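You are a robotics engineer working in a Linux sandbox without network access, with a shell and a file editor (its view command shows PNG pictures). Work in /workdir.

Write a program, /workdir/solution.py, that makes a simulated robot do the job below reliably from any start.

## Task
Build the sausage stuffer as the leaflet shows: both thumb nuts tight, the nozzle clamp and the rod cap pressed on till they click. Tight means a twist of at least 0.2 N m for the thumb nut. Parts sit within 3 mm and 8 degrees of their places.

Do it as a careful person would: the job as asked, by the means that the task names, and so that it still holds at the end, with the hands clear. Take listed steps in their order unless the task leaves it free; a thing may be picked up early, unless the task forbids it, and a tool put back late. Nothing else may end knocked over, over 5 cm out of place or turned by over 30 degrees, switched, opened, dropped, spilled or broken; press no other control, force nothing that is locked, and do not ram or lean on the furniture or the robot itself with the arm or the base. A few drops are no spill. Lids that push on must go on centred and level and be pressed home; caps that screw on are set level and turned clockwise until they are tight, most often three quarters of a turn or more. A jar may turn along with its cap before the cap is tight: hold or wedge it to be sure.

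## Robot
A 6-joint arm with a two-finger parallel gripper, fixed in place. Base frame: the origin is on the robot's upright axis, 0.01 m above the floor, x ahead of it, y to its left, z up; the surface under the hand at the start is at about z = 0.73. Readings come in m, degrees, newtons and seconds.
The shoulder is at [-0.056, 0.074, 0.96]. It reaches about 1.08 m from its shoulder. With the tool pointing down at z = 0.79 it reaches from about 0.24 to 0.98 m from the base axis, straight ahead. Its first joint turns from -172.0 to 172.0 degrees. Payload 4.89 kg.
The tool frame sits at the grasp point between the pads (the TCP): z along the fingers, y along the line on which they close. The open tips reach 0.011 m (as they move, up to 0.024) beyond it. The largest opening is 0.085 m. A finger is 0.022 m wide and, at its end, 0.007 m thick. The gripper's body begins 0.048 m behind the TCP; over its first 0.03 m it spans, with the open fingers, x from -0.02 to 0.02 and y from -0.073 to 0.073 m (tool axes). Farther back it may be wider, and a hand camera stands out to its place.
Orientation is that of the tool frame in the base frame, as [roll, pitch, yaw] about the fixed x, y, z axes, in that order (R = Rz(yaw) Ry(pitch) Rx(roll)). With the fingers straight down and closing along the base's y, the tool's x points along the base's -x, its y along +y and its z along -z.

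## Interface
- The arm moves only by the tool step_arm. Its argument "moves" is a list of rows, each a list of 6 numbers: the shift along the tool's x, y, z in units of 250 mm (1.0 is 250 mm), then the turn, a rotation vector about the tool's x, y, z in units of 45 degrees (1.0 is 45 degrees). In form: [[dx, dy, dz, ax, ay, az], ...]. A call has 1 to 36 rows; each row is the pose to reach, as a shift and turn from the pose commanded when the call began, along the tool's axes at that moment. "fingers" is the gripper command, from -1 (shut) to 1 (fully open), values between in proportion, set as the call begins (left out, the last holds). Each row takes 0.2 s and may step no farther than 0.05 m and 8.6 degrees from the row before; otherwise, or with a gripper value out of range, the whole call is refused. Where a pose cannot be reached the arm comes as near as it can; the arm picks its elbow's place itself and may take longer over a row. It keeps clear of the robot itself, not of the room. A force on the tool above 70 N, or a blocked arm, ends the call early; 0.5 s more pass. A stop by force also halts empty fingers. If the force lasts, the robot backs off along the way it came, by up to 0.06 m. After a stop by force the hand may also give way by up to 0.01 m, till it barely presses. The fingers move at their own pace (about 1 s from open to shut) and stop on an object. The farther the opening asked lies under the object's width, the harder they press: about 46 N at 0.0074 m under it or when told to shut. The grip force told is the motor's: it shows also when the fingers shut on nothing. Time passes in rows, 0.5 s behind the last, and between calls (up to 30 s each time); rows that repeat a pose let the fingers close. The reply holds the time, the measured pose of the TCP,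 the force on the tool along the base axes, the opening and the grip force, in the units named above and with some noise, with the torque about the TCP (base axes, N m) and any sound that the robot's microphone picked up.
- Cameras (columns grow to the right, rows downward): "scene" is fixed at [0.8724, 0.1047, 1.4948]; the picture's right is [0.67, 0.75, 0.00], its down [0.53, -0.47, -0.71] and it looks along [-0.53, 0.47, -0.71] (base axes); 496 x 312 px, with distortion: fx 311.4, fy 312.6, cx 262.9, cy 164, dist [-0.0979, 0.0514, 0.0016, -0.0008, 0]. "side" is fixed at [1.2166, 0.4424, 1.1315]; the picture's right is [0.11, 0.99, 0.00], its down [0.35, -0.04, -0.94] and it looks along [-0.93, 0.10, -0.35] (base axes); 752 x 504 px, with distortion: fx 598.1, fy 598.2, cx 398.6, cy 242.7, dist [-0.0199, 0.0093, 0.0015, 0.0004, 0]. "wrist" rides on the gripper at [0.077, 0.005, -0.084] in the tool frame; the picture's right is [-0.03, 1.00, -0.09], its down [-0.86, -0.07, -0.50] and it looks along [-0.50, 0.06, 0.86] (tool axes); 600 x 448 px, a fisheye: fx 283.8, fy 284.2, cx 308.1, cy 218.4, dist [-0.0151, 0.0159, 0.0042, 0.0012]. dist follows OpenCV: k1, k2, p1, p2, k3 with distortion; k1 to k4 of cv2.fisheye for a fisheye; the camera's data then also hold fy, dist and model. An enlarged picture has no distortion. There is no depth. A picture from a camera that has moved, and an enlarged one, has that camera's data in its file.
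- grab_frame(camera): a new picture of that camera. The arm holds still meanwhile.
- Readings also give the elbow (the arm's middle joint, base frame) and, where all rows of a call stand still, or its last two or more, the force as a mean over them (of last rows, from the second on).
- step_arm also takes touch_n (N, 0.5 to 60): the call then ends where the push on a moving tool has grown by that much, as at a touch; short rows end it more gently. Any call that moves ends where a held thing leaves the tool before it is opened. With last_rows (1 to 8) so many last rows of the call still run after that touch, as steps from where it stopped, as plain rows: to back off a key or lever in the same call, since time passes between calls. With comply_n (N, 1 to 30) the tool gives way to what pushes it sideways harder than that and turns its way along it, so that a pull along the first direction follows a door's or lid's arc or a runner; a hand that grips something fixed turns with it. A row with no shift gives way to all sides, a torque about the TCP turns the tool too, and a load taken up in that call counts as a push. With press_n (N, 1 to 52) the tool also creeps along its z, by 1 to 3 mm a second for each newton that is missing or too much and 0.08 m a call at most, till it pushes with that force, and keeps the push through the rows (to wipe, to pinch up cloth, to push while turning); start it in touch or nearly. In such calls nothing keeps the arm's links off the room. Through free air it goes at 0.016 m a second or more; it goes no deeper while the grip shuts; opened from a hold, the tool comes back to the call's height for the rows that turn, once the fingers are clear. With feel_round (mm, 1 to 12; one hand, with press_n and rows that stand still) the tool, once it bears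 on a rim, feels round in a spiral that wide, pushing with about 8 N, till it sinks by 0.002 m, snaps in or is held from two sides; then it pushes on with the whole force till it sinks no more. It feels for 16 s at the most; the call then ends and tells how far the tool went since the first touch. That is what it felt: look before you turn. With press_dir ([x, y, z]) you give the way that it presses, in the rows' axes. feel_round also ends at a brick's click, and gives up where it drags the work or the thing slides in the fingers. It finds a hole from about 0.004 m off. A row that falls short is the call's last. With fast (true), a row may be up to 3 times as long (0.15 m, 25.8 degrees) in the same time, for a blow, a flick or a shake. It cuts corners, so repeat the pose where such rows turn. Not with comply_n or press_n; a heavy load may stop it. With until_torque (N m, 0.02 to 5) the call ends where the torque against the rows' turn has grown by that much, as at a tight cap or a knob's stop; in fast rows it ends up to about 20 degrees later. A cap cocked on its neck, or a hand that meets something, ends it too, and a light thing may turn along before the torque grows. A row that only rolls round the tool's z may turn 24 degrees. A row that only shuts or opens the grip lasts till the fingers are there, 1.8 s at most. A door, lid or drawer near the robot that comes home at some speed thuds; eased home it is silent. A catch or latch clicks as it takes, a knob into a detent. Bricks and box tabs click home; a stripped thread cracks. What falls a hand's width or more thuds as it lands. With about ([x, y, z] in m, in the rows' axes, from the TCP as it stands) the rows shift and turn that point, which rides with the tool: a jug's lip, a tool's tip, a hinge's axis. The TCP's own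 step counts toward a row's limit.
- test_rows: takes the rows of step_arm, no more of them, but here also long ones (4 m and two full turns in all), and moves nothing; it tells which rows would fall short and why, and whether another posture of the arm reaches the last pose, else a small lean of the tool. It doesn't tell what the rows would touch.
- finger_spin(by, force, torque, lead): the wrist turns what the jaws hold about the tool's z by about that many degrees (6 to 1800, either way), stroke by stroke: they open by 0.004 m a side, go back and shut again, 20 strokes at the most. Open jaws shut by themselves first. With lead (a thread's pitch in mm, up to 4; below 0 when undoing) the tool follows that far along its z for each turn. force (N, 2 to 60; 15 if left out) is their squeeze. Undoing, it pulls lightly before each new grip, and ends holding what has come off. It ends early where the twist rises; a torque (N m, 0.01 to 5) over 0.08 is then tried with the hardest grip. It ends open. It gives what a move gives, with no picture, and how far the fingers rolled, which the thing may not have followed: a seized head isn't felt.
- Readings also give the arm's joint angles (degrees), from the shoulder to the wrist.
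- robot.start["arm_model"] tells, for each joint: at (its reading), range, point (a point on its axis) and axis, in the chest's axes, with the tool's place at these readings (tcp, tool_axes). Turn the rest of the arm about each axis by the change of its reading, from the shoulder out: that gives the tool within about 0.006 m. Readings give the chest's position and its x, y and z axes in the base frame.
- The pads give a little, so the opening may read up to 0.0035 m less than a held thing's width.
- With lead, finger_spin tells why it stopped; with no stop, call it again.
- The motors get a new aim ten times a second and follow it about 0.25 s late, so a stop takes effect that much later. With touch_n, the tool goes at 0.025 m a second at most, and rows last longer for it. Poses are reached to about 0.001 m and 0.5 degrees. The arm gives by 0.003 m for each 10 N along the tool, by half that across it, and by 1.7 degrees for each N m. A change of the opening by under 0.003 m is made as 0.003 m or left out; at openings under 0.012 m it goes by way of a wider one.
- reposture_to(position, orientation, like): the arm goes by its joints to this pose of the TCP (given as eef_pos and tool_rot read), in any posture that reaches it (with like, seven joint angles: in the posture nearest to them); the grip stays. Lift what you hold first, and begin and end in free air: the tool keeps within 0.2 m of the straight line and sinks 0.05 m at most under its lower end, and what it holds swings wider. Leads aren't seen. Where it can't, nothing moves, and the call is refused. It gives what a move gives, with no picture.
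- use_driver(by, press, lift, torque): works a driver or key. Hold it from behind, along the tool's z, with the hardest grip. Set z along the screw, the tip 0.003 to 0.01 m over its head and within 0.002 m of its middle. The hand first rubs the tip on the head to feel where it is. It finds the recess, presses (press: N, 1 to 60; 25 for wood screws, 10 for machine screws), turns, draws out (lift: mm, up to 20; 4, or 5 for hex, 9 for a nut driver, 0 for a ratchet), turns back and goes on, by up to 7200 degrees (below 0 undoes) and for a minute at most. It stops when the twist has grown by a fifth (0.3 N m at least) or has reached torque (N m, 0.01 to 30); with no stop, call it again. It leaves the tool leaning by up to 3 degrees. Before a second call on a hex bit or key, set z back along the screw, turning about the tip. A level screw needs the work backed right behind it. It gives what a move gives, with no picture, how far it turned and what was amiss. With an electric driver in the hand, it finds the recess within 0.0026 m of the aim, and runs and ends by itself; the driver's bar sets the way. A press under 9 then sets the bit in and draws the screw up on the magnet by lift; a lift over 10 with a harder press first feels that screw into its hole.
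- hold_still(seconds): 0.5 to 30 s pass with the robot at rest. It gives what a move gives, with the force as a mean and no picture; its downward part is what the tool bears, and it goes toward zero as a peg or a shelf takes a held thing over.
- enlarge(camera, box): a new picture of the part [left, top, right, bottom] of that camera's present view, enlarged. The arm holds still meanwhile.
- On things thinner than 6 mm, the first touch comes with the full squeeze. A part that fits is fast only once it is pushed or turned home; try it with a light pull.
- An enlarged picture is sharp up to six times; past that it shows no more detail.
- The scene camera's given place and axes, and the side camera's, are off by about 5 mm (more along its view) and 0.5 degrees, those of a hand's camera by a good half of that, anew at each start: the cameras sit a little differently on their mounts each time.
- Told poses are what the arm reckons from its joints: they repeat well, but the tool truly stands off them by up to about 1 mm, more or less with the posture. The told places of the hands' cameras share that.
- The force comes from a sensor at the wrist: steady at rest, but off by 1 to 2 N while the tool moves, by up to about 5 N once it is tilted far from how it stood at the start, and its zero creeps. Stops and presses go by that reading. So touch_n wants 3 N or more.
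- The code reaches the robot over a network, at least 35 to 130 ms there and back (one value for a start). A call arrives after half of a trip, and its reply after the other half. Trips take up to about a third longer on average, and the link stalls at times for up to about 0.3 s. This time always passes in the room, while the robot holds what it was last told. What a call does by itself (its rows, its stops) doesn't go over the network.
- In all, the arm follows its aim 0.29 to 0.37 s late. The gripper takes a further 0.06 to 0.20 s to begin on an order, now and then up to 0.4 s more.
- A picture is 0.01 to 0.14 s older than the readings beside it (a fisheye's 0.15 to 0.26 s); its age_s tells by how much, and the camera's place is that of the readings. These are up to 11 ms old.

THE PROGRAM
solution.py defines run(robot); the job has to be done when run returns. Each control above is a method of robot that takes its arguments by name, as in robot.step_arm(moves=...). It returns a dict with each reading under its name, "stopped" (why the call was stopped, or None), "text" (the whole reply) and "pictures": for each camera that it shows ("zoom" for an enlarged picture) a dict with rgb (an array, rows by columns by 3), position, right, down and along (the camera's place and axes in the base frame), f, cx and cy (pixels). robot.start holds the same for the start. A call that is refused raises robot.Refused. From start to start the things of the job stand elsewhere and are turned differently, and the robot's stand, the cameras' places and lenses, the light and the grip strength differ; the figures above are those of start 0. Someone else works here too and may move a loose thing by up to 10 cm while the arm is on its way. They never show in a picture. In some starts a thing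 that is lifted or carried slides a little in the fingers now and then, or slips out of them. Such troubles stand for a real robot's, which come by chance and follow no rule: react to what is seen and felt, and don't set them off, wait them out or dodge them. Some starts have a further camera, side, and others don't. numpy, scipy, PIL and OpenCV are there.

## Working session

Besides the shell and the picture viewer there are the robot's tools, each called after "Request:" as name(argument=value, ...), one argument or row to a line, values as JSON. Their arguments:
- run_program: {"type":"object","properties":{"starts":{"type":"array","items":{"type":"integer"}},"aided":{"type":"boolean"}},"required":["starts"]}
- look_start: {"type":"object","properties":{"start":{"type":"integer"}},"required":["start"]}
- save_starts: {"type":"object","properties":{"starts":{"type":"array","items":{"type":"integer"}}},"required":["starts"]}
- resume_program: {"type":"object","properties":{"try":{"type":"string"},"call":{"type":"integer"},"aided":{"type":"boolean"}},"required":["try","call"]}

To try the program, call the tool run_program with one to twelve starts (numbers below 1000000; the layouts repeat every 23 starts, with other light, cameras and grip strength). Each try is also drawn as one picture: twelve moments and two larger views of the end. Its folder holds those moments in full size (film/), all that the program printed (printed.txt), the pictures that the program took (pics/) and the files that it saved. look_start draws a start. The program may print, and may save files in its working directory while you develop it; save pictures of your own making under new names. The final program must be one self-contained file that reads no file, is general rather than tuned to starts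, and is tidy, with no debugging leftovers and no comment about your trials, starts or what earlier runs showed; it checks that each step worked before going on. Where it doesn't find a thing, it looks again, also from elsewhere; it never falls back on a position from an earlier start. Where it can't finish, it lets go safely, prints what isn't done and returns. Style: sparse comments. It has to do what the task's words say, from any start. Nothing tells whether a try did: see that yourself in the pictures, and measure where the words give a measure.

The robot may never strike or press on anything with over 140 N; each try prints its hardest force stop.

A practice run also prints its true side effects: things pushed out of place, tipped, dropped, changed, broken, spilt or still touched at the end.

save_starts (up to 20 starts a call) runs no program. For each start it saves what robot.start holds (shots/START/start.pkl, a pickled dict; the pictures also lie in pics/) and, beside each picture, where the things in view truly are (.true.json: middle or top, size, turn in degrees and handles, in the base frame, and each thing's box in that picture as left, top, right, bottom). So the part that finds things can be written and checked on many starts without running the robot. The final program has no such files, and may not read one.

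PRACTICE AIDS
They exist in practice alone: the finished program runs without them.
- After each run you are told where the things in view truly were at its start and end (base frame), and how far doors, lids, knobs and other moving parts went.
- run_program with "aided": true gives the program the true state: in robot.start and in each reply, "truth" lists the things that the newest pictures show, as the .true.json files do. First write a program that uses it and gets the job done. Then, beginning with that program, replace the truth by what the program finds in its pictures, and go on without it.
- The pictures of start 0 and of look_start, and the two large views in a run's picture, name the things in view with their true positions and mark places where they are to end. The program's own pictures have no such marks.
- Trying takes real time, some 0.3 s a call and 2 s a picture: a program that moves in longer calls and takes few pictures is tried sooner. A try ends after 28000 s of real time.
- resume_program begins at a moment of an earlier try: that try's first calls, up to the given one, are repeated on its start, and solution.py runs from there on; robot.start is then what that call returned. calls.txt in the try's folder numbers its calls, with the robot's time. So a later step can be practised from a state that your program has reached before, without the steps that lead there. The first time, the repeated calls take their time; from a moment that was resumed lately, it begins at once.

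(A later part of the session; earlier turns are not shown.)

```bash
cd /workdir && cat src/50_plan.py src/40_arm.py
```

```text
# ---------------------------------------------------------------- grasps and routes

# back: the shift, in the part's axes, that draws a finger out of a ring.
Grasp = namedtuple("Grasp", "tool width cost bite back", defaults=(0, 0, 0 * Z))
Plan = namedtuple("Plan", "cost grasp part opening goal")
PAD = np.array(list(product(np.arange(-10.5, 11), np.arange(0.25, 37, 0.5))))


def box_gaps(shape, P):
    """The least distance from points to each box of a shape."""
    if not len(P):
        return np.full(len(shape.solids), 99.0)
    lo, hi = (np.array([getattr(s, end) for s in shape.solids], np.float32)[:, :, None] for end in ("lo", "hi"))
    P = P.T.astype(np.float32)
    q = np.maximum(lo - P, P - hi)
    return (np.sqrt((np.maximum(q, 0) ** 2).sum(1)) + np.minimum(q.max(1), 0)).min(1)


def twins(body, step, flip=False):
    """Poses in which a body looks the same."""
    half = body.shape.middle * body.scale
    flips = [np.eye(3)] + [turn(X, 180)] * (flip and body.shape.two_way)
    return [body.pose @ Pose().turned(turn(Z, yaw) @ R, half)
            for yaw in range(0, 360, step if body.shape.round else 180) for R in flips]


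@cache
def grasps(arm, shape, scale, tilt, y, yaw, roll):
    """Ways to hold a part with the fingers at `tilt` to its axis, the firmest first."""
    R, frame, found = pointing(0, tilt), Pose(R=turn(Z, yaw) @ turn(X, roll)), {}
    cloud = Body(shape, Pose(), scale).cloud()
    pad, up = PAD[:, :1] * R[:, 0] - PAD[:, 1:] * R[:, 2], 1 if abs(tilt) <= 90 else -1
    grips = [grip for grip in shape.grips if grip[4:] == (y, yaw, roll)]
    for grip, bite, span in product(grips, (30, 22, 45, 16, 12, 9.5, 7.5, 6, 4.5, 3.5, 2.2), (37, 16, 8)):
        low, high, width, x = scale * np.array(grip[:4])
        z = high - bite - pad[:, 2].min() if up > 0 else low + bite - pad[:, 2].max()
        touching = pad[(pad[:, 2] + z > low) & (pad[:, 2] + z < high) & (PAD[:, 1] < span)]
        if len(touching) < min(80, 10.5 * (high - low - 2.3)):
            continue
        tool = frame @ Pose([x - touching[:, 0].mean(), scale * y, z] - tip_depth(width) * R[:, 2], R)
        gaps = box_gaps(arm.hand(round(width + 0.6)), tool.inv @ cloud)
        if gaps[:8].min() > -0.7 and gaps[8:].min() > min(2, gaps[:8].min()) - 0.01 and gaps[10:].min() > 4:
            cost = (60 / np.sqrt(min(len(touching), 800)) + abs(x) / 15 + (width > 50)
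                    + 0.3 * (bite > 30) + 3 * ramp(bite, 6.5, 2))
            back = up * (bite + 12) * Z * (shape.round and y != 0)
            found.setdefault(tuple(np.round(tool.p / 0.9)), Grasp(tool, width, cost, bite, back))
    return sorted(found.values(), key=lambda grasp: grasp.cost)


class Room:
    """What the arm has to keep clear of."""

    def __init__(self, arm, scene, *without):
        self.arm, self.scene, self.keep_out = arm, scene, scene.keep_out
        clouds = [body.cloud() for body in scene.bodies(*without) + [scene.sticks]]
        P = np.concatenate(clouds + [scene.base.world(P) for P in BOARD.rims(4)])
        self.points = P[P[:, 2].argsort()]
        self.tree = cKDTree(self.points)

    def near(self, body, margin):
        """Obstacle points about a body, in its own frame."""
        lowest = body.world(body.shape.corners)[:, 2].min() - margin
        P = body.local(self.points[np.searchsorted(self.points[:, 2], lowest):])
        for k in range(3):
            P = P[np.abs(P[:, k] - body.shape.middle[k]) < body.shape.size[k] / 2 + margin]
        return P

    def gaps(self, pose, opening):
        """Free space about the fingertips, and about the rest of the hand."""
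        hand = Body(self.arm.hand(round(opening)), pose)
        corners = pose @ hand.shape.corners
        gaps = np.minimum(corners[:, 2] - self.scene.ground(corners), self.keep_out.distance(corners))
        gaps = gaps.reshape(-1, 8).min(1)
        if gaps.min() > 0:
            gaps = np.minimum(gaps, box_gaps(hand.shape, self.near(hand, 20)))
        return gaps[:4].min(), gaps[4:].min()

    def link_gap(self, posture):
        P = np.concatenate([np.linspace(a, b, 6) for a, b in posture.links])
        return min(self.tree.query(P, distance_upper_bound=100)[0].min(), self.keep_out.distance(P).min(),
                   (P[:, 2] - self.scene.ground(P)).min()) - 52

    def load_gap(self, body):
        P, near = body.rims(8.0), self.near(body, 30)
        return min((P[:, 2] - self.scene.ground(P)).min(), self.keep_out.distance(P).min(),
                   body.distance(body.world(near)).min() if len(near) else 99)

    def strain(self, pose, rise=0):
        """What speaks against a pose and a rise from it as far as the arm goes; infinite if it cannot be taken."""
        lean = angle(pose.axis, -Z)
        if lean > 72:
            return np.inf
        posture = Posture(self.arm, pose)
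        margin = min(posture.margin, Posture(self.arm, pose + 60 * Z).margin)
        if margin < 0 or self.link_gap(posture) < 5 or (rise > 60 and Posture(self.arm, pose + rise * Z).margin < 0):
            return np.inf
        return (lean / 40) ** 2 + 2 * ramp(margin, 15, 0) + abs(posture.roll) / 400

    def crowding(self, pose, grasp, opening, height):
        """What speaks against bringing the hand down to a part's pose from a height; infinite if it does not fit."""
        cost, back = 0, pose.R @ grasp.back
        way = [back / 2, back] * bool(height and back.any()) + [back + h * Z for h in np.arange(15, height, 20)]
        for width, shift in [(opening, 0), (grasp.width, 0)] + [(opening, shift) for shift in way]:
            tips, rest = self.gaps(pose @ grasp.tool + shift, width)
            if tips < 0.3 or rest < 3.5:
                return np.inf
            cost = max(cost, 2.5 * ramp(tips, 3, 0.3) ** 2 + 3 * ramp(rest, 14, 3.5) ** 2)
        return cost

    def best_pose(self, poses, grasp, slacks, rise, height=0, limit=np.inf):
        """The cheapest (cost, part pose, opening) of ranked poses."""
        best = (np.inf, None, None)
        for (strain, pose), (extra, slack) in product(poses, enumerate(slacks)):
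            if strain + extra < min(best[0] - 0.2, limit):
                opening = min(OPEN, grasp.width + slack)
                cost = extra + self.crowding(pose, grasp, opening, height)
                if cost < best[0]:
                    best = min(best, (cost + self.strain(pose @ grasp.tool, rise), pose, opening), key=lambda way: way[0])
        return best

    def ranked(self, poses, grasp, rise):
        strains = [(self.strain(pose @ grasp.tool, rise), pose) for pose in poses]
        return sorted((pair for pair in strains if pair[0] < np.inf), key=lambda pair: pair[0])

    def best_place(self, poses, grasp, slack, rise):
        """The pose to which a part held by a grasp is best lowered, or None."""
        return self.best_pose(self.ranked(poses, grasp, rise), grasp, [slack], rise)[1]

    def plan(self, part, goals, rise, avoid=()):
        """The best way to take a part and lower it to one of the goal poses, or None."""
        best = Plan(np.inf, *[None] * 4)
        picks, lift = twins(part, 15), self.scene.rise(part)
        height = 200 if norm((part.middle - self.scene.base.pose.p)[:2]) < 190 else 40

        def least(way):
            tilt, _, yaw, roll = way
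            z = turn(Z, yaw) @ turn(X, roll) @ pointing(0, tilt)[:, 2]
            return sum(min(angle(pose.R @ z, -Z) for pose in poses) ** 2 for poses in (picks, goals)) / 1600

        for way in sorted({(tilt, *grip[4:]) for tilt in range(-180, 180, 10) for grip in part.shape.grips}, key=least):
            options = grasps(self.arm, part.shape, part.scale, *way) if least(way) < min(6.5, best.cost - 2) else []
            if not options:
                continue
            starts = self.ranked(picks, options[0], lift)
            fresh = [(strain, pose) for strain, pose in starts
                     if all((pose @ options[0].tool).gap(old)[1] > 35 for old in avoid)]
            stale = 0 if fresh else 3 * len(avoid)
            starts, ends = fresh or starts, self.ranked(goals, options[0], rise) if starts else []
            for grasp in options if ends else ():
                spare = best.cost - 0.2 - grasp.cost - stale
                if starts[0][0] + ends[0][0] > spare:
                    break
                placing, goal, _ = self.best_pose(ends, grasp, [7], rise, 0, spare - starts[0][0])
                if starts[0][0] + placing < spare:
                    picking, pose, opening = self.best_pose(starts, grasp, [16, 8], lift, height, spare - placing)
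                    if picking + placing < spare:
                        best = Plan(grasp.cost + stale + picking + placing, grasp, part.moved(pose), opening, goal)
        return best if best.grasp else None

    def poke(self, point, tilts):
        """The best tool pose that sets the shut fingertips on a point, or None."""
        turned = [(pointing(yaw, tilt), [11 * np.sign(tilt), 0, tip_depth(0)])
                  for yaw, tilt in product(range(0, 360, 15), tilts)]
        return self.best_place([Pose(point - R @ tip, R) for R, tip in turned], Grasp(Pose(), 0), 0, 130)

    def free_spots(self, radius):
        """Places on the board with room for a part, the roomiest and handiest first."""
        base = self.scene.base
        cells = grid(340, 10)
        cells = base.world(cells[BOARD.distance(cells - Z) < 0])
        tall = self.points[self.points[:, 2] > base.pose.p[2] + 25]
        low, high = (cKDTree(P[:, :2]).query(cells[:, :2])[0] for P in (self.points, tall))
        reach = norm((cells - self.arm.origin)[:, :2], axis=1)
        scores = (10 * np.minimum(low - radius, 6) + np.minimum(low - radius, 25) + 0.5 * np.minimum(high, 130)
                  + 0.5 * np.minimum(self.keep_out.distance(cells), 130) - 0.5 * np.maximum(abs(reach - 680), 100))
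        for _ in range(4):
            spot = cells[scores.argmax()]
            scores[norm(cells - spot, axis=1) < 60] = -np.inf
            yield spot

    def is_clear(self, pose, load, margin):
        return (min(self.gaps(pose, self.arm.width)) > margin and self.link_gap(Posture(self.arm, pose)) > 0
                and (load is None or self.load_gap(load.moved(pose @ load.pose)) > margin))

    def column(self, pose, height, load):
        """Poses straight up from one, bent only where the reach ends; None if that way is not free."""
        poses = []
        for z in np.linspace(0, height - pose.p[2], int((height - pose.p[2]) / 40) + 2)[1:]:
            up = self.arm.reachable(pose + z * Z)
            if up is None or (norm((up.p - pose.p)[:2]) > 1 and not self.is_clear(up, load, 5)):
                return None
            poses.append(up)
        return poses

    def kept_low(self, across, lowest, load):
        """A level way, lowered at its beginning to a ramp that clears all things."""
        needs = []
        for pose in across[:-1]:
            while pose.p[2] > lowest + 25 and Posture(self.arm, pose + -25 * Z).margin >= 0 \
                    and self.is_clear(pose + -25 * Z, load, 18):
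                pose += -25 * Z
            needs.append(pose.p[2])
        needs = np.maximum.accumulate(needs + [across[-1].p[2]])
        gone = np.cumsum([0] + [norm(a.p - b.p) for a, b in zip(across, across[1:])])
        heights = (needs - 1.3 * np.maximum(gone - gone[:, None] - 40, 0)).max(1)
        return [pose + (height - pose.p[2]) * Z for pose, height in zip(across, heights)]

    def route(self, goal, load=None):
        """Up, across and down to a pose, no higher than it takes; `load` is the held part in the tool's frame."""
        start = self.arm.aim
        for height in np.arange(max(start.p[2], goal.p[2]), self.scene.base.pose.p[2] + 520, 25):
            up, down = self.column(start, height, load), self.column(goal, height, load)
            if not up or not down:
                continue
            across = []
            for pose in chain([up[-1]], map(self.arm.reachable, self.arm.sweep(up[-1], down[-1])), [down[-1]]):
                if pose is None or not self.is_clear(pose, load, 18):
                    break
                across.append(pose)
            else:
                if load:
                    across = self.kept_low(across, start.p[2], load)
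                    up = [pose for pose in up if pose.p[2] < across[0].p[2] - 1] + across[:1]
                return rows_along([start] + up) + rows_along(across[:1] * 2) + rows_along(across) \
                    + rows_along(across[-1:] * 2) * 2 + rows_along(down[::-1] + [goal])
        raise Trouble("there is no free way for the arm")


def rows_along(poses):
    """As few rows as follow a chain of poses."""
    lengths = np.cumsum([0] + [max(np.divide(a.gap(b), (42, 7.5))) + 1e-6 for a, b in zip(poses, poses[1:])])
    marks = np.interp(np.linspace(0, lengths[-1], int(lengths[-1]) + 2)[1:-1], lengths, np.arange(len(poses)))
    return [poses[int(m)].toward(poses[int(m) + 1], m % 1) for m in marks] + poses[-1:]


# ---------------------------------------------------------------- the arm

class Trouble(Exception):
    """A step went wrong; it may be tried again."""


class Missing(Exception):
    """The job cannot go on."""


OPEN = 85.0


def tip_depth(opening):
    """How far the fingertips reach beyond the TCP."""
    return np.sqrt(57.5 ** 2 - (opening / 2 - 5.7) ** 2) - 33


def finger_blocks(opening):
    h, tip = opening / 2, tip_depth(opening)
    sizes = [(11, h, h + 7.5, -37.5, 0), (8, h, h + 14, -45, -5), (19.5, h, h + 18, -56, -39),
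             (14.5, h, h + 34, -58, -42), (19.5, min(h, 24), min(h + 50, 76), -75, -56),
             (19.5, 20, 66 + h / 4, -110, -75)]
    return [Block((-x, x), (side * y0, side * y1), (tip + z0, tip + z1))
            for x, y0, y1, z0, z1 in sizes for side in (-1, 1)]


PALM = [Block((-19.5, 19.5), (-30, 30), (-95, -48)), Block((-38, 38), (-24, 24), (-150, -90)),
        Block((-24, 24), (-38, 38), (-150, -90)), Block((-58, -37), (-18, 18), (-113, -72)),
        Block((38, 75), (-8, 10), (-122, -95))]


def pointing(yaw, tilt=0.0):
    """Tool down, camera facing `yaw`, fingers leaning that way by `tilt`."""
    return turn(Z, yaw) @ turn(Y, -tilt) @ np.diag([-1.0, 1, -1])


def line(start, goal, stride=45.0):
    distance, degrees = start.gap(goal)
    count = int(max(distance / stride, degrees / 8)) + 1
    return [start.toward(goal, (k + 1) / count) for k in range(count)]


class Posture:
    """Joint angles and links of the arm for one tool pose."""

    def __init__(self, arm, pose):
        z = pose.axis
        wrist = pose.p - arm.hand_length * z
        v = wrist - arm.origin
        pan = heading(v) - np.degrees(np.arcsin(min(1, arm.side_step / norm(v[:2]))))
        self.ahead, left = turn(Z, pan).T[:2]
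        back = unit(np.cross(left, z))
        knuckle = wrist + arm.wrist_length * back
        r, h = (knuckle - arm.origin) @ self.ahead, (knuckle - arm.origin)[2]
        a, b = arm.upper, arm.fore
        bend = np.arccos(np.clip((r * r + h * h - a * a - b * b) / (2 * a * b), -1, 1))
        lean = np.arctan2(r, h) - np.arctan2(b * np.sin(bend), a + b * np.cos(bend))
        self.roll = np.degrees(np.arctan2(-back @ pose.R[:, 1], np.cross(z, back) @ pose.R[:, 1]))
        self.lean, self.bend, flex = np.degrees(lean), np.degrees(bend), angle(z, left)
        pitch = self.lean + self.bend + np.degrees(np.arctan2(-back[2], -back @ self.ahead))
        self.margin = min(self.lean + 11, self.bend - 16, 148 - self.bend, 65 - abs(flex - 90),
                          170 - abs(self.roll), 220 - pitch)
        elbow = arm.origin + a * (np.sin(lean) * self.ahead + np.cos(lean) * Z)
        self.links = [(wrist + 100 * z, wrist - 15 * z), (wrist - 15 * back, knuckle + 15 * back),
                      (knuckle, knuckle - 145 * left), (knuckle - 127 * left, elbow)]


class Arm:
    def __init__(self, robot):
        self.robot, self.heard = robot, ""
        self.read(robot.start)
        self.aim, self.samples = self.pose, 0
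        model = robot.start["arm_model"]
        joints, axes = 1000 * np.array(model["point"]), np.array(model["axis"])
        self.origin = joints[0] + 1000 * np.array(robot.start["chest position"])
        self.upper = norm(np.cross(joints[3] - joints[1], axes[1]))
        self.fore = norm(np.cross(joints[4] - joints[3], axes[1]))
        self.side_step = (joints[5] - joints[0]) @ axes[1]
        self.wrist_length = (joints[5] - joints[6]) @ axes[5]
        self.hand_length = (1000 * np.array(model["tcp"]) - joints[5]) @ axes[6]
        self.lens = View(robot.start["pictures"]["wrist"])
        self.bracket = self.pose.inv @ self.lens.told
        self.mount, self.white = Pose(), self.lens.white

    def read(self, reply):
        self.reply = reply
        self.pose = Pose(1000 * np.array(reply["eef_pos"]),
                         Rotation.from_euler("xyz", reply["tool_rot"], degrees=True).as_matrix())
        self.width = 1000 * reply["gripper_width"]
        self.heard += str(reply.get("heard", ""))

    @property
    def camera(self):
        return self.bracket @ self.mount

    @property
    def has_clicked(self):
        return "snap" in self.heard or "click" in self.heard

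    @property
    def is_holding(self):
        return self.width > 1.5 and self.reply["grasp_force"] > 4

    @cache
    def hand(self, opening):
        """The hand as boxes, the four of the fingertips first."""
        camera = self.bracket @ Block((-15, 15), (-15, 15), (-28, 2)).corners()
        return Shape(finger_blocks(opening) + PALM + [Block(*zip(camera.min(0), camera.max(0)))])

    def rows(self, poses):
        steps = [self.aim.inv @ pose for pose in poses]
        return [[*map(float, s.p / 250), *map(float, turn_vector(s.R) / 45)] for s in steps]

    def step(self, poses, **options):
        """One call of the arm; tells whether it went all the way."""
        try:
            self.read(self.robot.step_arm(moves=self.rows(poses), **options))
        except self.robot.Refused as refusal:
            raise Trouble(f"a move was refused ({refusal})") from refusal
        whole = not self.reply["stopped"] and "out of reach" not in self.reply["text"]
        self.aim = poses[-1]
        if not whole or "press_n" in options:
            self.aim, self.samples = self.pose, 0
        if "left the tool" in str(self.reply["stopped"]) and "fingers" not in options:
            raise Trouble("the part slipped out of the fingers")
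        return whole

    def resync(self):
        """At rest in free air, the readings scatter about the pose last commanded."""
        self.samples = min(self.samples + 1, 6) if max(self.aim.gap(self.pose)) < 1.5 else 1
        self.aim = self.aim.toward(self.pose, 1 / self.samples)

    def follow(self, path, rest=0, **options):
        path = path + path[-1:] * rest
        while path:
            count = 1
            while count < min(36, len(path)) and self.aim.gap(path[count])[1] < 100:
                count += 1
            if not self.step(path[:count], **options):
                return False
            path = path[count:]
        return True

    def go(self, path, rest=0):
        if not self.follow(path, rest):
            raise Trouble("the arm was stopped on its way")
        if rest >= 3:
            self.resync()

    def move(self, goal, stride=30.0, rest=0):
        self.go(line(self.aim, goal, stride), rest)

    def feel(self, goal, stride, force=6.0):
        """Moves straight to a pose unless something is touched first."""
        return self.follow(line(self.aim, goal, stride), touch_n=force)

    def press(self, force, rows=6, **options):
        self.step([self.aim] * rows, press_n=force, press_dir=[*map(float, -self.aim.R[2])], **options)

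    def grip(self, opening, rows=3):
        for _ in range(3):
            if self.step([self.aim] * rows, fingers=float(np.clip(2 * opening / OPEN - 1, -1, 1))):
                break

    def twirl(self, **options):
        """Turns what is between the fingers; tells why that stopped, if it did."""
        self.read(self.robot.finger_spin(**options))
        self.aim, self.samples = self.pose, 0
        return self.reply["stopped"] or ""

    def reachable(self, pose, margin=0):
        """The pose, shifted toward or away from the shoulder if need be; None if that is no help."""
        for _ in range(40):
            posture = Posture(self, pose)
            if posture.margin >= margin:
                return pose
            pose += posture.ahead * (8 if posture.bend > 60 else -8)
        return None

    def sweep(self, a, b):
        """Poses from a to b on an arc about the first joint, with the last joint kept in range."""
        ends = []
        for pose in (a, b):
            v = pose.p - self.origin
            bearing = heading(v)
            lean = pose.axis @ turn(Z, bearing)
            ends.append(np.array([norm(v[:2]), bearing, v[2], Posture(self, pose).roll, *lean]))
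        count = int(max(norm(b.p - a.p) / 22, abs(ends[1][3] - ends[0][3]) / 7, a.gap(b)[1] / 7)) + 1
        for k in range(1, count):
            radius, bearing, height, roll, *lean = ends[0] + k / count * (ends[1] - ends[0])
            R = turn(Z, bearing)
            pose = Pose(self.origin + R @ [radius, 0, height], R @ swing(-Z, unit(lean)) @ pointing(0))
            yield Pose(pose.p, pose.R @ turn(Z, roll - Posture(self, pose).roll))

    def picture(self, centre, radius):
        """An enlarged picture of a ball of space from the hand's camera, or None if out of its view."""
        lens = self.lens
        lens.pose = self.pose @ self.camera
        sight = unit(centre - lens.pose.p)
        uv = lens.project(centre + radius * spokes(3, 1) @ swing(Z, sight).T)
        lo, hi = np.maximum(uv.min(0), 0).astype(int), np.minimum(uv.max(0), lens.size).astype(int)
        if angle(sight, lens.pose.axis) > 50 or (hi - lo).min() < 12:
            return None
        data = self.robot.enlarge(camera="wrist", box=[*map(int, lo), *map(int, hi)])["pictures"]["zoom"]
        view = View(data, self.mount, self.white)
        view.tool = view.told @ self.bracket.inv
        view.screens = [Body(Shape(finger_blocks(self.width) + PALM[:1]), view.tool)]
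        return view
```

```bash
cd /workdir && cat src/20_kit.py src/35_scene.py; cat x_dev.py x_try.py x_fault.py
```

```text
# ---------------------------------------------------------------- the kit, at nominal size

def ring(bore, radius, height, lead=1.2):
    return [Lathe([(bore, 0, lead), (radius, 0, 0.5), (radius, height, 0.5), (bore, height, lead)])]


def post(radius, z0, z1, chamfer, x=0, y=0):
    return Lathe([(0, z0), (radius, z0), (radius, z1, chamfer), (0, z1)], x, y, z1 - chamfer)


def nozzle(radius):
    return [Lathe([(radius - 3, 0, 0.7), (16, 0), (16, 5), (radius, 5), (radius, 79.7), (radius - 3, 79.7, 0.7)])]


def flanged(bore, lower, step, upper, height):
    shoulder = [(lower, step), (upper, step, 0.5)] if upper > lower else [(lower, step, 0.5), (upper, step)]
    return [Lathe([(bore, 0, 1.2), (lower, 0, 0.5), *shoulder, (upper, height, 0.5), (bore, height, 1.2)])]


def both_sides(make):
    return [make(side) for side in (-1, 1)]


def wall(height, width, radius):
    return both_sides(lambda side: Grip(0, height, width, y=side * radius))


SHAPES = {
    "yoke": Shape([Block((-88, 88), (-18, 18), (0, 12), 0.3, ((-72, 4.8), (0, 10.7), (72, 4.8)))], "red",
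                  [grip for x in (0, -15, 15, -32, 32, -55, 55) for grip in (Grip(0, 12, 36, x), Grip(-18, 18, 12, x, 6, roll=90))],
                  True),
    "gasket": Shape(ring(39.4, 46, 6), "black", wall(6, 8, 42.7), True, limp=True),
    "seal": Shape(ring(28.7, 38.4, 8), "orange", wall(8, 10.5, 33.3), True),
    "piston": Shape([Lathe([(0, 4.5), (10.7, 4.5), (10.7, 0), (37.6, 0), (37.6, 8), (28, 8), (28, 16, 1.2), (6, 16),
                            (6, 135, 1), (4, 135), (4, 163, 1), (0, 163)], soft=14.8)], "pale", [Grip(60, 135, 12)]),
    "barrel": Shape(ring(39.4, 42.6, 95), "any", wall(95, 4.8, 40.7), True),
    "disc": Shape(flanged(6.75, 36.4, 4, 13, 18), "pale", [Grip(4, 18, 26), Grip(0, 4, 72.8)]),
    "blue nozzle": Shape(nozzle(14), "blue", [Grip(5, 80, 28)]),
    "white nozzle": Shape(nozzle(11), "pale", [Grip(5, 80, 22)]),
    "yellow nozzle": Shape(nozzle(8), "yellow", [Grip(5, 80, 16)]),
    "palm grip": Shape(ring(4.55, 28, 18), "wood", [Grip(0, 18, 56)], True),
    "sleeve": Shape(ring(4.6, 9.5, 74.7), "black", [Grip(0, 74.7, 19)], True),
    "clamp": Shape([Block((-27, 27), (-9, 9), (0, 13), 0.3, ((-19, 3.8), (19, 3.8)))], "black",
                   [Grip(0, 13, 18), Grip(0, 13, 54, yaw=90), Grip(-9, 9, 13, y=6.5, roll=90)], True),
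    "buffer": Shape(ring(6.8, 14, 14), "green", [Grip(0, 14, 28)], True, squeeze=6),
    "bush": Shape(flanged(6.75, 10, 11, 16, 21), "yellow", [Grip(11, 21, 32), Grip(0, 11, 20)]),
    "nut": Shape([Lathe([(4.35, 0, 0.8), (9, 0), (9, 5), (14.77, 5), (14.77, 17), (4.35, 17, 0.8)])], "black",
                 [Grip(5, 17, 29.5)]),
    "cap": Shape([Lathe([(4.3, 0), (10, 0), (10, 11.5), (9, 14.7), (4.5, 18), (0, 18), (0, 11), (4.3, 11)], soft=18)],
                 "red", [Grip(0, 12, 20)]),
    "washer": Shape(ring(4.55, 11, 3, 0.8), "pale", [Grip(0, 3, 22)], True, squeeze=2.5),
}
BASE = Shape([Block((-105, 105), (-105, 65), (2.5, 12), 2.3), post(47.1, 12, 46, 0.2), post(38.3, 46, 62, 1.3),
              post(9.9, 62, 66, 1.15), post(10, 12, 30, 1, 78, -75), post(4, 12, 30, 1, -78, -75),
              Block((-16, 16), (-57.8, -42), (12, 44), 1), Block((-8, 8), (-103, -97), (12, 17), 0.5),
              *both_sides(lambda s: Lathe([(0, 12), (12.9, 12), (9.4, 72), (0, 72)], 72 * s)),
              *both_sides(lambda s: post(4, 72, 179.4, 1, 72 * s)),
              *both_sides(lambda s: Block((11.9 * s, 26 * s), (-74, -64.9), (12, 46), 1)),
              *both_sides(lambda s: post(3, 46, 55, 0.8, 19 * s, -69.4))], "red")
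BOARD = Block((-350, 350), (-200, 120), (-9, 0))
STICK, PITCH, TIGHT = 7.6, 1.25, 0.3
STICKS = Shape([Block((x - 4, x + 4), (y - half, y + half), (0, STICK)) for x, y, half in (
    (-215, 60, 40), (-147, 60, 40), (262, 62, 32), (319, 62, 32), (192, -36, 21), (283, -36, 21),
    (135, -160, 14), (191, -160, 14))] + [post(4, 0, 24, 0.5, x, -100) for x in (150, 200)], "wood")
LABEL = np.array(list(product(range(-30, 31, 2), range(53, 62, 2), [12.3])))
KEEP_OUT = Shape([Block((-260, 340), (0, 400), (0, 330), at=Pose([0, 135, -9], turn(X, -22))),
                  Block((-900, -470), (0, 500), (-9, 130)), Block((-900, 900), (330, 900), (-9, 900))])

# gate: height above its place at which a part starts to engage; drop: how far above it the hand may let go;
# firm: whether the part is held so that it can be pushed.
Step = namedtuple("Step", "name place gate drop action firm", defaults=(0, "lay", True))
STEPS = [
    Step("white nozzle", Pose([0, -58.9, 28], turn(X, 90)), 33, firm=False),
    Step("clamp", Pose([0, -69.4, 46]), 9, action="click"),
    Step("gasket", Pose([0, 0, 46]), 16, 19.5, "tamp", False),
    Step("piston", Pose([0, 0, 62.3]), 4),
    Step("seal", Pose([0, 0, 70.3]), 8, 11, "tamp", False),
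    Step("disc", Pose([0, 0, 78.3]), 119),
    Step("barrel", Pose([0, 0, 52]), 30, firm=False),
    *both_sides(lambda s: Step("sleeve", Pose([-72 * s, 0, 72]), 107.4)),
    Step("yoke", Pose([0, 0, 147]), 32.4),
    Step("bush", Pose([0, 0, 148]), 49),
    *both_sides(lambda s: Step("washer", Pose([-72 * s, 0, 159]), 20.4, 8)),
    *both_sides(lambda s: Step("nut", Pose([-72 * s, 0, 162]), 17.4, 7, "screw")),
    Step("buffer", Pose([0, 0, 169]), 28),
    Step("palm grip", Pose([0, 0, 197.3]), 28),
    Step("cap", Pose([0, 0, 215.3]), 10, action="click"),
    Step("blue nozzle", Pose([78, -75, 12]), 18),
    Step("yellow nozzle", Pose([-78, -75, 12]), 18),
]


# ---------------------------------------------------------------- what lies where

def spot_base(views, spot):
    """The likeliest pose of the base about a spot."""
    shifts, guesses = grid(90, 5), []
    for yaw, depth in product(range(0, 360, 5), (-5, 12, 29)):
        body = Body(BASE, Pose(spot - depth * Z, turn(Z, yaw)), 0.955)
        scores = scan(body, views, shifts, 5)
        guesses.append((scores.max(), body + shifts[scores.argmax()]))
    guesses.sort(key=lambda pair: -pair[0])
    return max((fit(body, views, (8, 6, 4, 3, 2, 2, 1, 1), tilt=0) for _, body in guesses[:12]),
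               key=lambda body: support(body, views))


def measure_base(base, views):
    """The base with its size, and the camera's seat, from views all round."""
    shifts = np.concatenate([grid(16, 2) + height * Z for height in range(-24, 25, 2)])
    base += shifts[scan(base, views, shifts, 3).argmax()]
    return fit(base, views, np.repeat((8, 6, 4, 3, 2, 1.2, 0.8, 0.6, 0.5), 2), tilt=0.1, grow=0.03, mount=Pose())


class Scene:
    """The base with its board, the loose parts and the fitted ones."""

    def __init__(self, base):
        self.base, self.scale = base, base.scale
        self.sticks, self.keep_out = (Body(shape, base.pose, base.scale) for shape in (STICKS, KEEP_OUT))
        self.loose, self.fitted, self.doubted = [], [], []

    def bodies(self, *without):
        return [body for body in [self.base] + self.fitted + self.loose if body not in without]

    def lacking(self, shape):
        """How many parts of a shape are still to be fitted, but not known to lie anywhere."""
        wanted = sum(SHAPES[step.name] is shape for step in STEPS[len(self.fitted):])
        return max(wanted - sum(part.shape is shape for part in self.loose), 0)

    def ground(self, P, blur=0.0, inset=0.0):
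        """Height of the base plate, the board or the table under points."""
        P, plate = self.base.local(P) * [1, 1, 0], BASE.solids[0]
        height = (BOARD.lo[2] * ramp(BOARD.distance(P - 4 * Z) + inset, 0, blur + 0.01)
                  + plate.hi[2] * (plate.distance(P + 6 * Z) + inset < 0))
        return self.base.pose.p[2] + self.scale * height

    def is_over_table(self, P, margin=0):
        x, y, _ = self.base.local(P).T
        return (x > -470 - margin) & (np.abs(y + 30) < 255 + margin)

    def follow(self, base):
        """Moves the base to a new pose, and its board and the parts with it."""
        motion = base.pose @ self.base.pose.inv
        self.base, self.sticks = base, self.sticks.moved(base.pose)
        self.loose, self.fitted = ([part.moved(motion @ part.pose) for part in parts] for parts in (self.loose, self.fitted))

    @property
    def goal(self):
        """The next part as it is to sit."""
        step = STEPS[len(self.fitted)]
        place = Pose(step.place.p * self.scale, step.place.R)
        return Body(SHAPES[step.name], self.base.pose @ place, self.scale)

    def rise(self, body):
        """How far a body has to rise to be free of all that stands under it or through it."""
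        P = np.concatenate([other.rims() for other in [self.base] + self.fitted])
        outline = cv2.convexHull(body.rims()[:, :2].astype(np.float32))[:, 0]
        sides = unit(np.roll(outline, -1, 0) - outline)[:, ::-1] * [1, -1]
        under = (P[:, :2] @ sides.T - (outline * sides).sum(1)).max(1) < 8
        return max(P[under, 2].max(initial=0) - body.foot, 0)

    def white(self, views):
        """The colour of the base's paper label."""
        P = self.base.world(LABEL)
        found = []
        for view in views:
            seen = view.sees(P, [self.base])
            if seen.mean() > 0.4:
                rgb = view.sample(view.project(P[seen])[None])[0]
                found.append(rgb[rgb.sum(1) >= np.median(rgb.sum(1))].mean(0))
        return np.median(found, axis=0)

    def attitudes(self, shape):
        """Groups of ways in which a part may lie, the likely ones first."""
        step = min(25, 570 / shape.extent)
        if not shape.round:
            leans = [[np.eye(3)], [turn(X, 90), turn(Y, 90)]] + [
                [turn(X, 25 * i) @ turn(Y, step * j) for i, j in ((k, 0), (-k, 0), (0, k), (0, -k))] for k in range(1, 6)]
            return [[turn(Z, yaw) @ R for R in group for yaw in np.arange(0, 180, 0.8 * step)] for group in leans]
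        hull = cv2.convexHull(shape.solids[0].plain.astype(np.float32))[:, 0]
        rests = {0} | {round(angle(-X[:2], a - b)) for a, b in zip(hull, np.roll(hull, -1, 0))
                       if b[1] >= a[1] and norm(b - a) > shape.extent / 5 - 3}
        tilts = np.linspace(0, 90 if shape.two_way else 180, round((90 if shape.two_way else 180) / step) + 1)
        off = np.round(np.abs(tilts[:, None] - list(rests)).min(1) / step)
        groups = [[0], [tilt for tilt in rests if 0 < tilt <= tilts[-1]]] + [tilts[off == k] for k in range(1, 6)]
        return [[turn(Z, yaw) @ turn(X, tilt) for tilt in group
                 for yaw in np.linspace(0, 360, int(360 / step * np.sin(np.radians(tilt))) + 1, endpoint=False)]
                for group in groups]

    def shows_colour(self, shape, views, tile, levels):
        """Whether the views agree on something of a part's colour in a tile."""
        flat = grid(60 + shape.extent // 8 * 4, 4)
        P = tile * [1, 1, 0] + flat + self.ground(tile + flat)[:, None] * Z
        P = np.concatenate([P + height * Z for height in np.arange(3, max(levels) + 30, 8)])
        found, seen = np.sum([view.gather(view.colour_map(shape.colour), np.zeros(1, int), np.zeros((1, 3)), P)
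                              for view in views], axis=0)
        return (found / (seen + 0.2)).max() > 0.4

    def proposals(self, shape, attitudes, tiles, levels):
        flat = grid(60, 4 if shape.extent < 35 else 6)
        found = []
        for R, (tile, views) in product(attitudes, tiles):
            body = Body(shape, Pose(R=R), self.scale)
            body += tile * [1, 1, 0] - [*body.middle[:2], body.foot - self.base.pose.p[2]]
            rise = self.ground(tile + flat, shape.extent) - self.base.pose.p[2] + (3 if shape.size[2] < 12.5 else 0)
            shifts = np.concatenate([flat + (rise[:, None] + level) * Z for level in levels])
            scores = scan(body, views, shifts, 3 if shape.extent < 35 else 5)
            if not scores.any():
                continue
            scores *= 0.55 + 0.45 * ramp(self.keep_out.distance(body.middle + shifts), -15, 0)
            scores *= self.is_over_table(body.middle + shifts)
            for _ in range(2 + len(levels)):
                best = scores.argmax()
                found.append((scores[best], body + shifts[best]))
                scores[norm(shifts - shifts[best], axis=1) < 16] = 0
        found.sort(key=lambda pair: -pair[0])
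        free = (body for score, body in found if score > 0.12 and not self.clashes(body, self.bodies()))
        return list(islice(free, 10 + 2 * len(levels)))

    def clashes(self, body, known):
        """Whether a body takes the place of another, or lies under the ground or behind the leaflet."""
        P = body.rims(4.0)
        if (P[:, 2] < self.ground(P) - 7).mean() > 0.15 or self.keep_out.distance(P).max() < -10:
            return True
        for other in known:
            if norm(other.middle - body.middle) < body.extent + 1.4 * other.extent:
                if norm(other.middle - body.middle) < max(9, (other.shape is body.shape) * (body.size.min() / 2 + 4)):
                    return True
                inside = -1.5 if other is self.base or other in self.fitted else 2.5
                if max((other.distance(P) < inside).mean(), (body.distance(other.rims(4.0)) < inside).mean()) > 0.35:
                    return True
        return False

    def hover(self, body, known):
        """How far a body is from resting on something; below zero if it is sunk into the ground."""
        P = body.cloud()
        gap = (P[:, 2] - self.ground(P, 0, 1.5)).min()
        for other in known + [self.sticks]:
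            if gap > 1 and norm(other.middle - body.middle) < body.extent + 1.4 * other.extent:
                gap = min(gap, abs(other.distance(P).min()))
        return gap

    def refine(self, body, views, known, reaches=(5, 4, 3, 2, 1.5, 1, 0.7, 0.5)):
        """A body fitted to the views, after the score that it gets."""
        views, best = views_of(body.rims(12.0), views), 0
        for _ in range(4):
            seen = fit(body, views, reaches, known, shift=6, tilt=10)
            gain = merit(seen, views, known) - best
            if gain > 0:
                best, body = best + gain, seen
            if gain < 0.02 or best < 0.2:
                break
        doubts = sum(old.shape is body.shape and norm(old.middle - body.middle) < 6 for old in self.doubted)
        doubts += 3 * (len({view.stand for view in views}) < 2)
        return best * (0.5 + 0.5 * ramp(abs(self.hover(body, known)), 4.5, 2)) * 0.85 ** doubts, body

    def search(self, shape, count, views, tiles, levels=(0,), least=0.33, depth=4):
        """Adds up to `count` parts of a shape that the views show in the tiles; returns their scores."""
        found, known = [], self.bodies()
        tiles = [(tile, views_of(tile + grid(60, 20) + np.mean(levels) * Z, views)) for tile in tiles]
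        tiles = [(tile, some) for tile, some in tiles if some and self.shows_colour(shape, some, tile, levels)]
        for attitudes in self.attitudes(shape)[:depth]:
            found += [self.refine(body, views, known) for body in self.proposals(shape, attitudes, tiles, levels)]
            found.sort(key=lambda pair: -pair[0])
            chosen = {}
            for score, body in found:
                if score > least and len(chosen) < count and not self.clashes(body, known + list(chosen)):
                    chosen[body] = score
            if len(chosen) == count and min(chosen.values()) > (0.55 if shape.extent < 25 else 0.45):
                break
        self.loose += chosen
        return chosen

    def tiles(self, centre, radius):
        """Middles of squares that cover the table about a point."""
        cells = centre + grid(720, 120)
        return cells[(norm(cells - centre, axis=1) < radius) & self.is_over_table(cells, 45)]


import pickle, sys, time, re, traceback
np.set_printoptions(precision=2, suppress=True, linewidth=200)
T0 = time.time(); LOGN = [0]; PICN = [0]
def nameof(b): return next((n for n, s in SHAPES.items() if s is b.shape), 'base')
def overlay(view, bodies, others=()):
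    im = (255 * (view.rgb[..., ::-1] / 255.) ** .7).astype('uint8')
    for b in bodies:
        P, T, rim = b.outline(view.pose.p, 7 * view.grain(b.middle)); s = view.sees(P, others)
        for u, r in zip(view.project(P[s]), rim[s]):
            cv2.circle(im, (int(u[0] * 16), int(u[1] * 16)), 12, (255, 255, 0) if r else (0, 255, 0), -1, cv2.LINE_AA, 4)
    return im
class Spy:
    def __init__(s, r): s.r = r; s.start = r.start; s.Refused = r.Refused
    def __getattr__(s, n):
        f = getattr(s.r, n)
        def g(**k):
            o = f(**k); LOGN[0] += 1
            if n in ('enlarge', 'test_rows', 'grab_frame'):
                for p in o.get('pictures', {}).values(): p['n'] = LOGN[0]; p['k'] = PICN[0]; PICN[0] += n == 'enlarge'
                return o
            extra = {a: b for a, b in o.items() if a not in ('clock', 'eef_pos', 'tool_rot', 'contact_force', 'wrist_torque', 'gripper_width', 'grasp_force', 'joint angles', 'elbow', 'chest position', 'chest axes', 'text', 'pictures', 'mean force', 'truth') and b is not None and 'joints allow' not in a and 'stopped in' not in a and 'stops so far' not in a}
            opts = {a: (round(b, 2) if isinstance(b, float) else b) for a, b in k.items() if a not in ('moves', 'press_dir')}
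            print(f"  #{LOGN[0]} t{o['clock']:.0f} {n if n != 'step_arm' else len(k['moves'])} {opts or ''} p{np.round(1000 * np.array(o['eef_pos']), 1)} F{np.round(o.get('mean force', o['contact_force']), 1)} T{np.round(o['wrist_torque'], 2)} w{1000 * o['gripper_width']:.1f} g{o['grasp_force']:.0f} {re.sub('the force on the tool changed by as much.*?got', 'TOUCH', str(extra)) if extra else ''}")
            return o
        return g
PICS = []
_picture = Arm.picture
def picture(self, *a):
    v = _picture(self, *a)
    if v: PICS.append(v); del PICS[:-6]
    return v
Arm.picture = picture
def note(who, body, b, n0, others, R=np.eye(3)):
    views = [v for v in PICS if v.data['n'] > n0]; ok = b is not None; b = b or body
    print(f"SEE {who} {nameof(b)} {'' if ok else 'FAILED'}{[v.data['n'] for v in views]} at {b.middle.round(1)} d{((b.middle - body.middle) @ R).round(1)} rot{(turn_vector(b.pose.R @ body.pose.R.T) @ R).round(1)} tilt {angle(b.pose.axis, Z):.1f} sup {support(b, views, others):.2f} tint {tint(b, views, others):.2f}")
    with open('fits.pkl', 'ab') as f: pickle.dump(dict(n=LOGN[0], who=who, body=pack(body), result=pack(b), others=[pack(o) for o in others], meta=[meta(v) for v in views]), f)
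    for v in views: cv2.imwrite(f"o{v.data['n']:04d}_{who}_{nameof(b).replace(' ', '')}.jpg", overlay(v, [b], others))
def meta(v): return dict(k=v.data['k'], mount=((v.told.inv @ v.pose).p, (v.told.inv @ v.pose).R), white=v.white, tool=(v.tool.p, v.tool.R), w=2 * v.screens[0].shape.solids[1].lo[1])
def wrap(cls, name):
    def deco(f):
        old = getattr(cls, name); setattr(cls, name, lambda self, *a, **k: f(old, self, *a, **k))
    return deco
@wrap(Lookout, 'inspect')
def _(old, self, part):
    n = LOGN[0]; r = old(self, part); note('inspect', part, r, n, self.scene.bodies(r)); return r
@wrap(Lookout, 'look_over')
def _(old, self, *a, **k):
    goal = self.scene.goal; n = LOGN[0]; r = old(self, *a, **k); note('over', goal, r, n, self.scene.bodies(goal)); return r
@wrap(Builder, 'see_load')
def _(old, self, *a, **k):
    n, h, r = LOGN[0], self.held, None
    try: out = old(self, *a, **k); r = self.held; return out
    finally: note('load', h, r, n, self.scene.bodies(), self.arm.pose.R)
@wrap(Builder, 'sink')
def _(old, self, goal, *a, **k):
    r = old(self, goal, *a, **k); print(f'SINK {r} h {self.height(goal):.1f}'); return r
@wrap(Scene, 'search')
def _(old, self, shape, count, views, tiles, *a, **k):
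    t = time.time(); known = self.bodies(); r = old(self, shape, count, views, tiles, *a, **k); dummy = Body(shape, Pose(), self.scale)
    print('SEARCH', nameof(dummy), count, len(views), len(tiles), [(round(float(v), 2), self.base.local(b.middle).round().tolist(), round(angle(b.pose.axis, Z))) for b, v in r.items()], f'{time.time() - t:.0f}s')
    with open('fits.pkl', 'ab') as f: pickle.dump(dict(n=LOGN[0], who='search', body=pack(dummy), result=pack(next(iter(r), dummy)), others=[pack(o) for o in known], meta=[meta(v) for v in views]), f)
    return r
_plan = Room.plan
def plan(self, part, *a, **k):
    t = time.time(); p = _plan(self, part, *a, **k)
    if p: print(f'PLAN {nameof(part)} c{p.cost:.1f} g{p.grasp.cost:.1f} tilt {np.degrees(np.arctan2(p.grasp.tool.axis[0], -p.grasp.tool.axis[2])):.0f} tip {p.grasp.tool @ [0, 0, tip_depth(p.grasp.width)]} w {p.grasp.width:.1f} op {p.opening - p.grasp.width:.0f} {time.time() - t:.1f}s')
    else: print('PLAN none', nameof(part), f'{time.time() - t:.1f}s')
    return p
Room.plan = plan
def pack(b): return (nameof(b), b.pose.p.tolist(), b.pose.R.tolist(), float(b.scale))
def unpack(t): return Body(SHAPES.get(t[0], BASE), Pose(t[1], np.array(t[2])), t[3])
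def state(B):
    a = B.arm
    return dict(n=LOGN[0], base=pack(B.scene.base), loose=[pack(b) for b in B.scene.loose], fitted=[pack(b) for b in B.scene.fitted], mount=(a.mount.p.tolist(), a.mount.R.tolist()), white=np.array(a.white).tolist(), aim=(a.aim.p.tolist(), a.aim.R.tolist()))

def restore(B, S):
    B.scene = Scene(unpack(S['base'])); B.scene.loose = [unpack(t) for t in S['loose']]; B.scene.fitted = [unpack(t) for t in S['fitted']]
    B.arm.mount = Pose(S['mount'][0], np.array(S['mount'][1])); B.arm.white = np.array(S['white']); LOGN[0] = S['n']
STATE = None

_run = run
@wrap(Builder, 'fit_part')
def _(old, B, step):
    k = len(B.scene.fitted); print('STEP', k, step.name, f'real {time.time() - T0:.0f}'); pickle.dump(state(B), open(f'state{k}.pkl', 'wb')); old(B, step)
@wrap(Lookout, 'base_offset')
def _(old, self, *a):
    r = old(self, *a); print('INFO offset', r @ self.scene.base.pose.R); return r
@wrap(Lookout, 'follow_base')
def _(old, self):
    b = self.scene.base; r = old(self); n = self.scene.base; print('INFO follow', n.pose.p - b.pose.p, turn_vector(n.pose.R @ b.pose.R.T)); return r
@wrap(Lookout, 'survey')
def _(old, self, *a):
    if time.time() - T0 > 5400: raise Missing('dev time limit')
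    return old(self, *a)
def run(robot):
    sys.stdout = open("log.txt", "w", buffering=1)
    try: _run(Spy(robot)); print('INFO real', round(time.time() - T0))
    except Exception: print(traceback.format_exc())


# dev only: drop parts on purpose, and skip the slow screwing
FAULT = dict(p=0.35, rng=None, done=set())
@wrap(Builder, 'bring')
def _(old, B, goal, goals, rise, drop):
    arm, k = B.arm, len(B.scene.fitted)
    if FAULT['rng'] is None: FAULT['rng'] = np.random.default_rng(int(abs(B.robot.start['pictures']['scene']['position'][0]) * 1e4))
    rng = FAULT['rng']
    if k not in FAULT['done']:
        FAULT['done'].add(k)
        if rng.random() < FAULT['p'] + 0.25 * (k == 11):
            path = Room(arm, B.scene).route((goal + rise * Z) @ B.load.pose.inv, B.load); i = int(rng.integers(1, len(path) - 1))
            arm.go(path[:i]); w = arm.width
            arm.step([path[i]] * 3, fingers=float(min(1, 2 * (w + 8) / OPEN - 1)))
            print(f'INJECT {nameof(B.load)} at {B.scene.base.local(B.held.middle).round()}')
            arm.grip(0)
            if not arm.is_holding: raise Trouble('injected')
    return old(B, goal, goals, rise, drop)
@wrap(Builder, 'finish')
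def _(old, B, step, laid):
    if step.action == 'screw' and laid:
        seen = B.look_over(step.gate)
        if seen and is_centred(seen, B.scene.goal): return True
    return old(B, step, laid)
```

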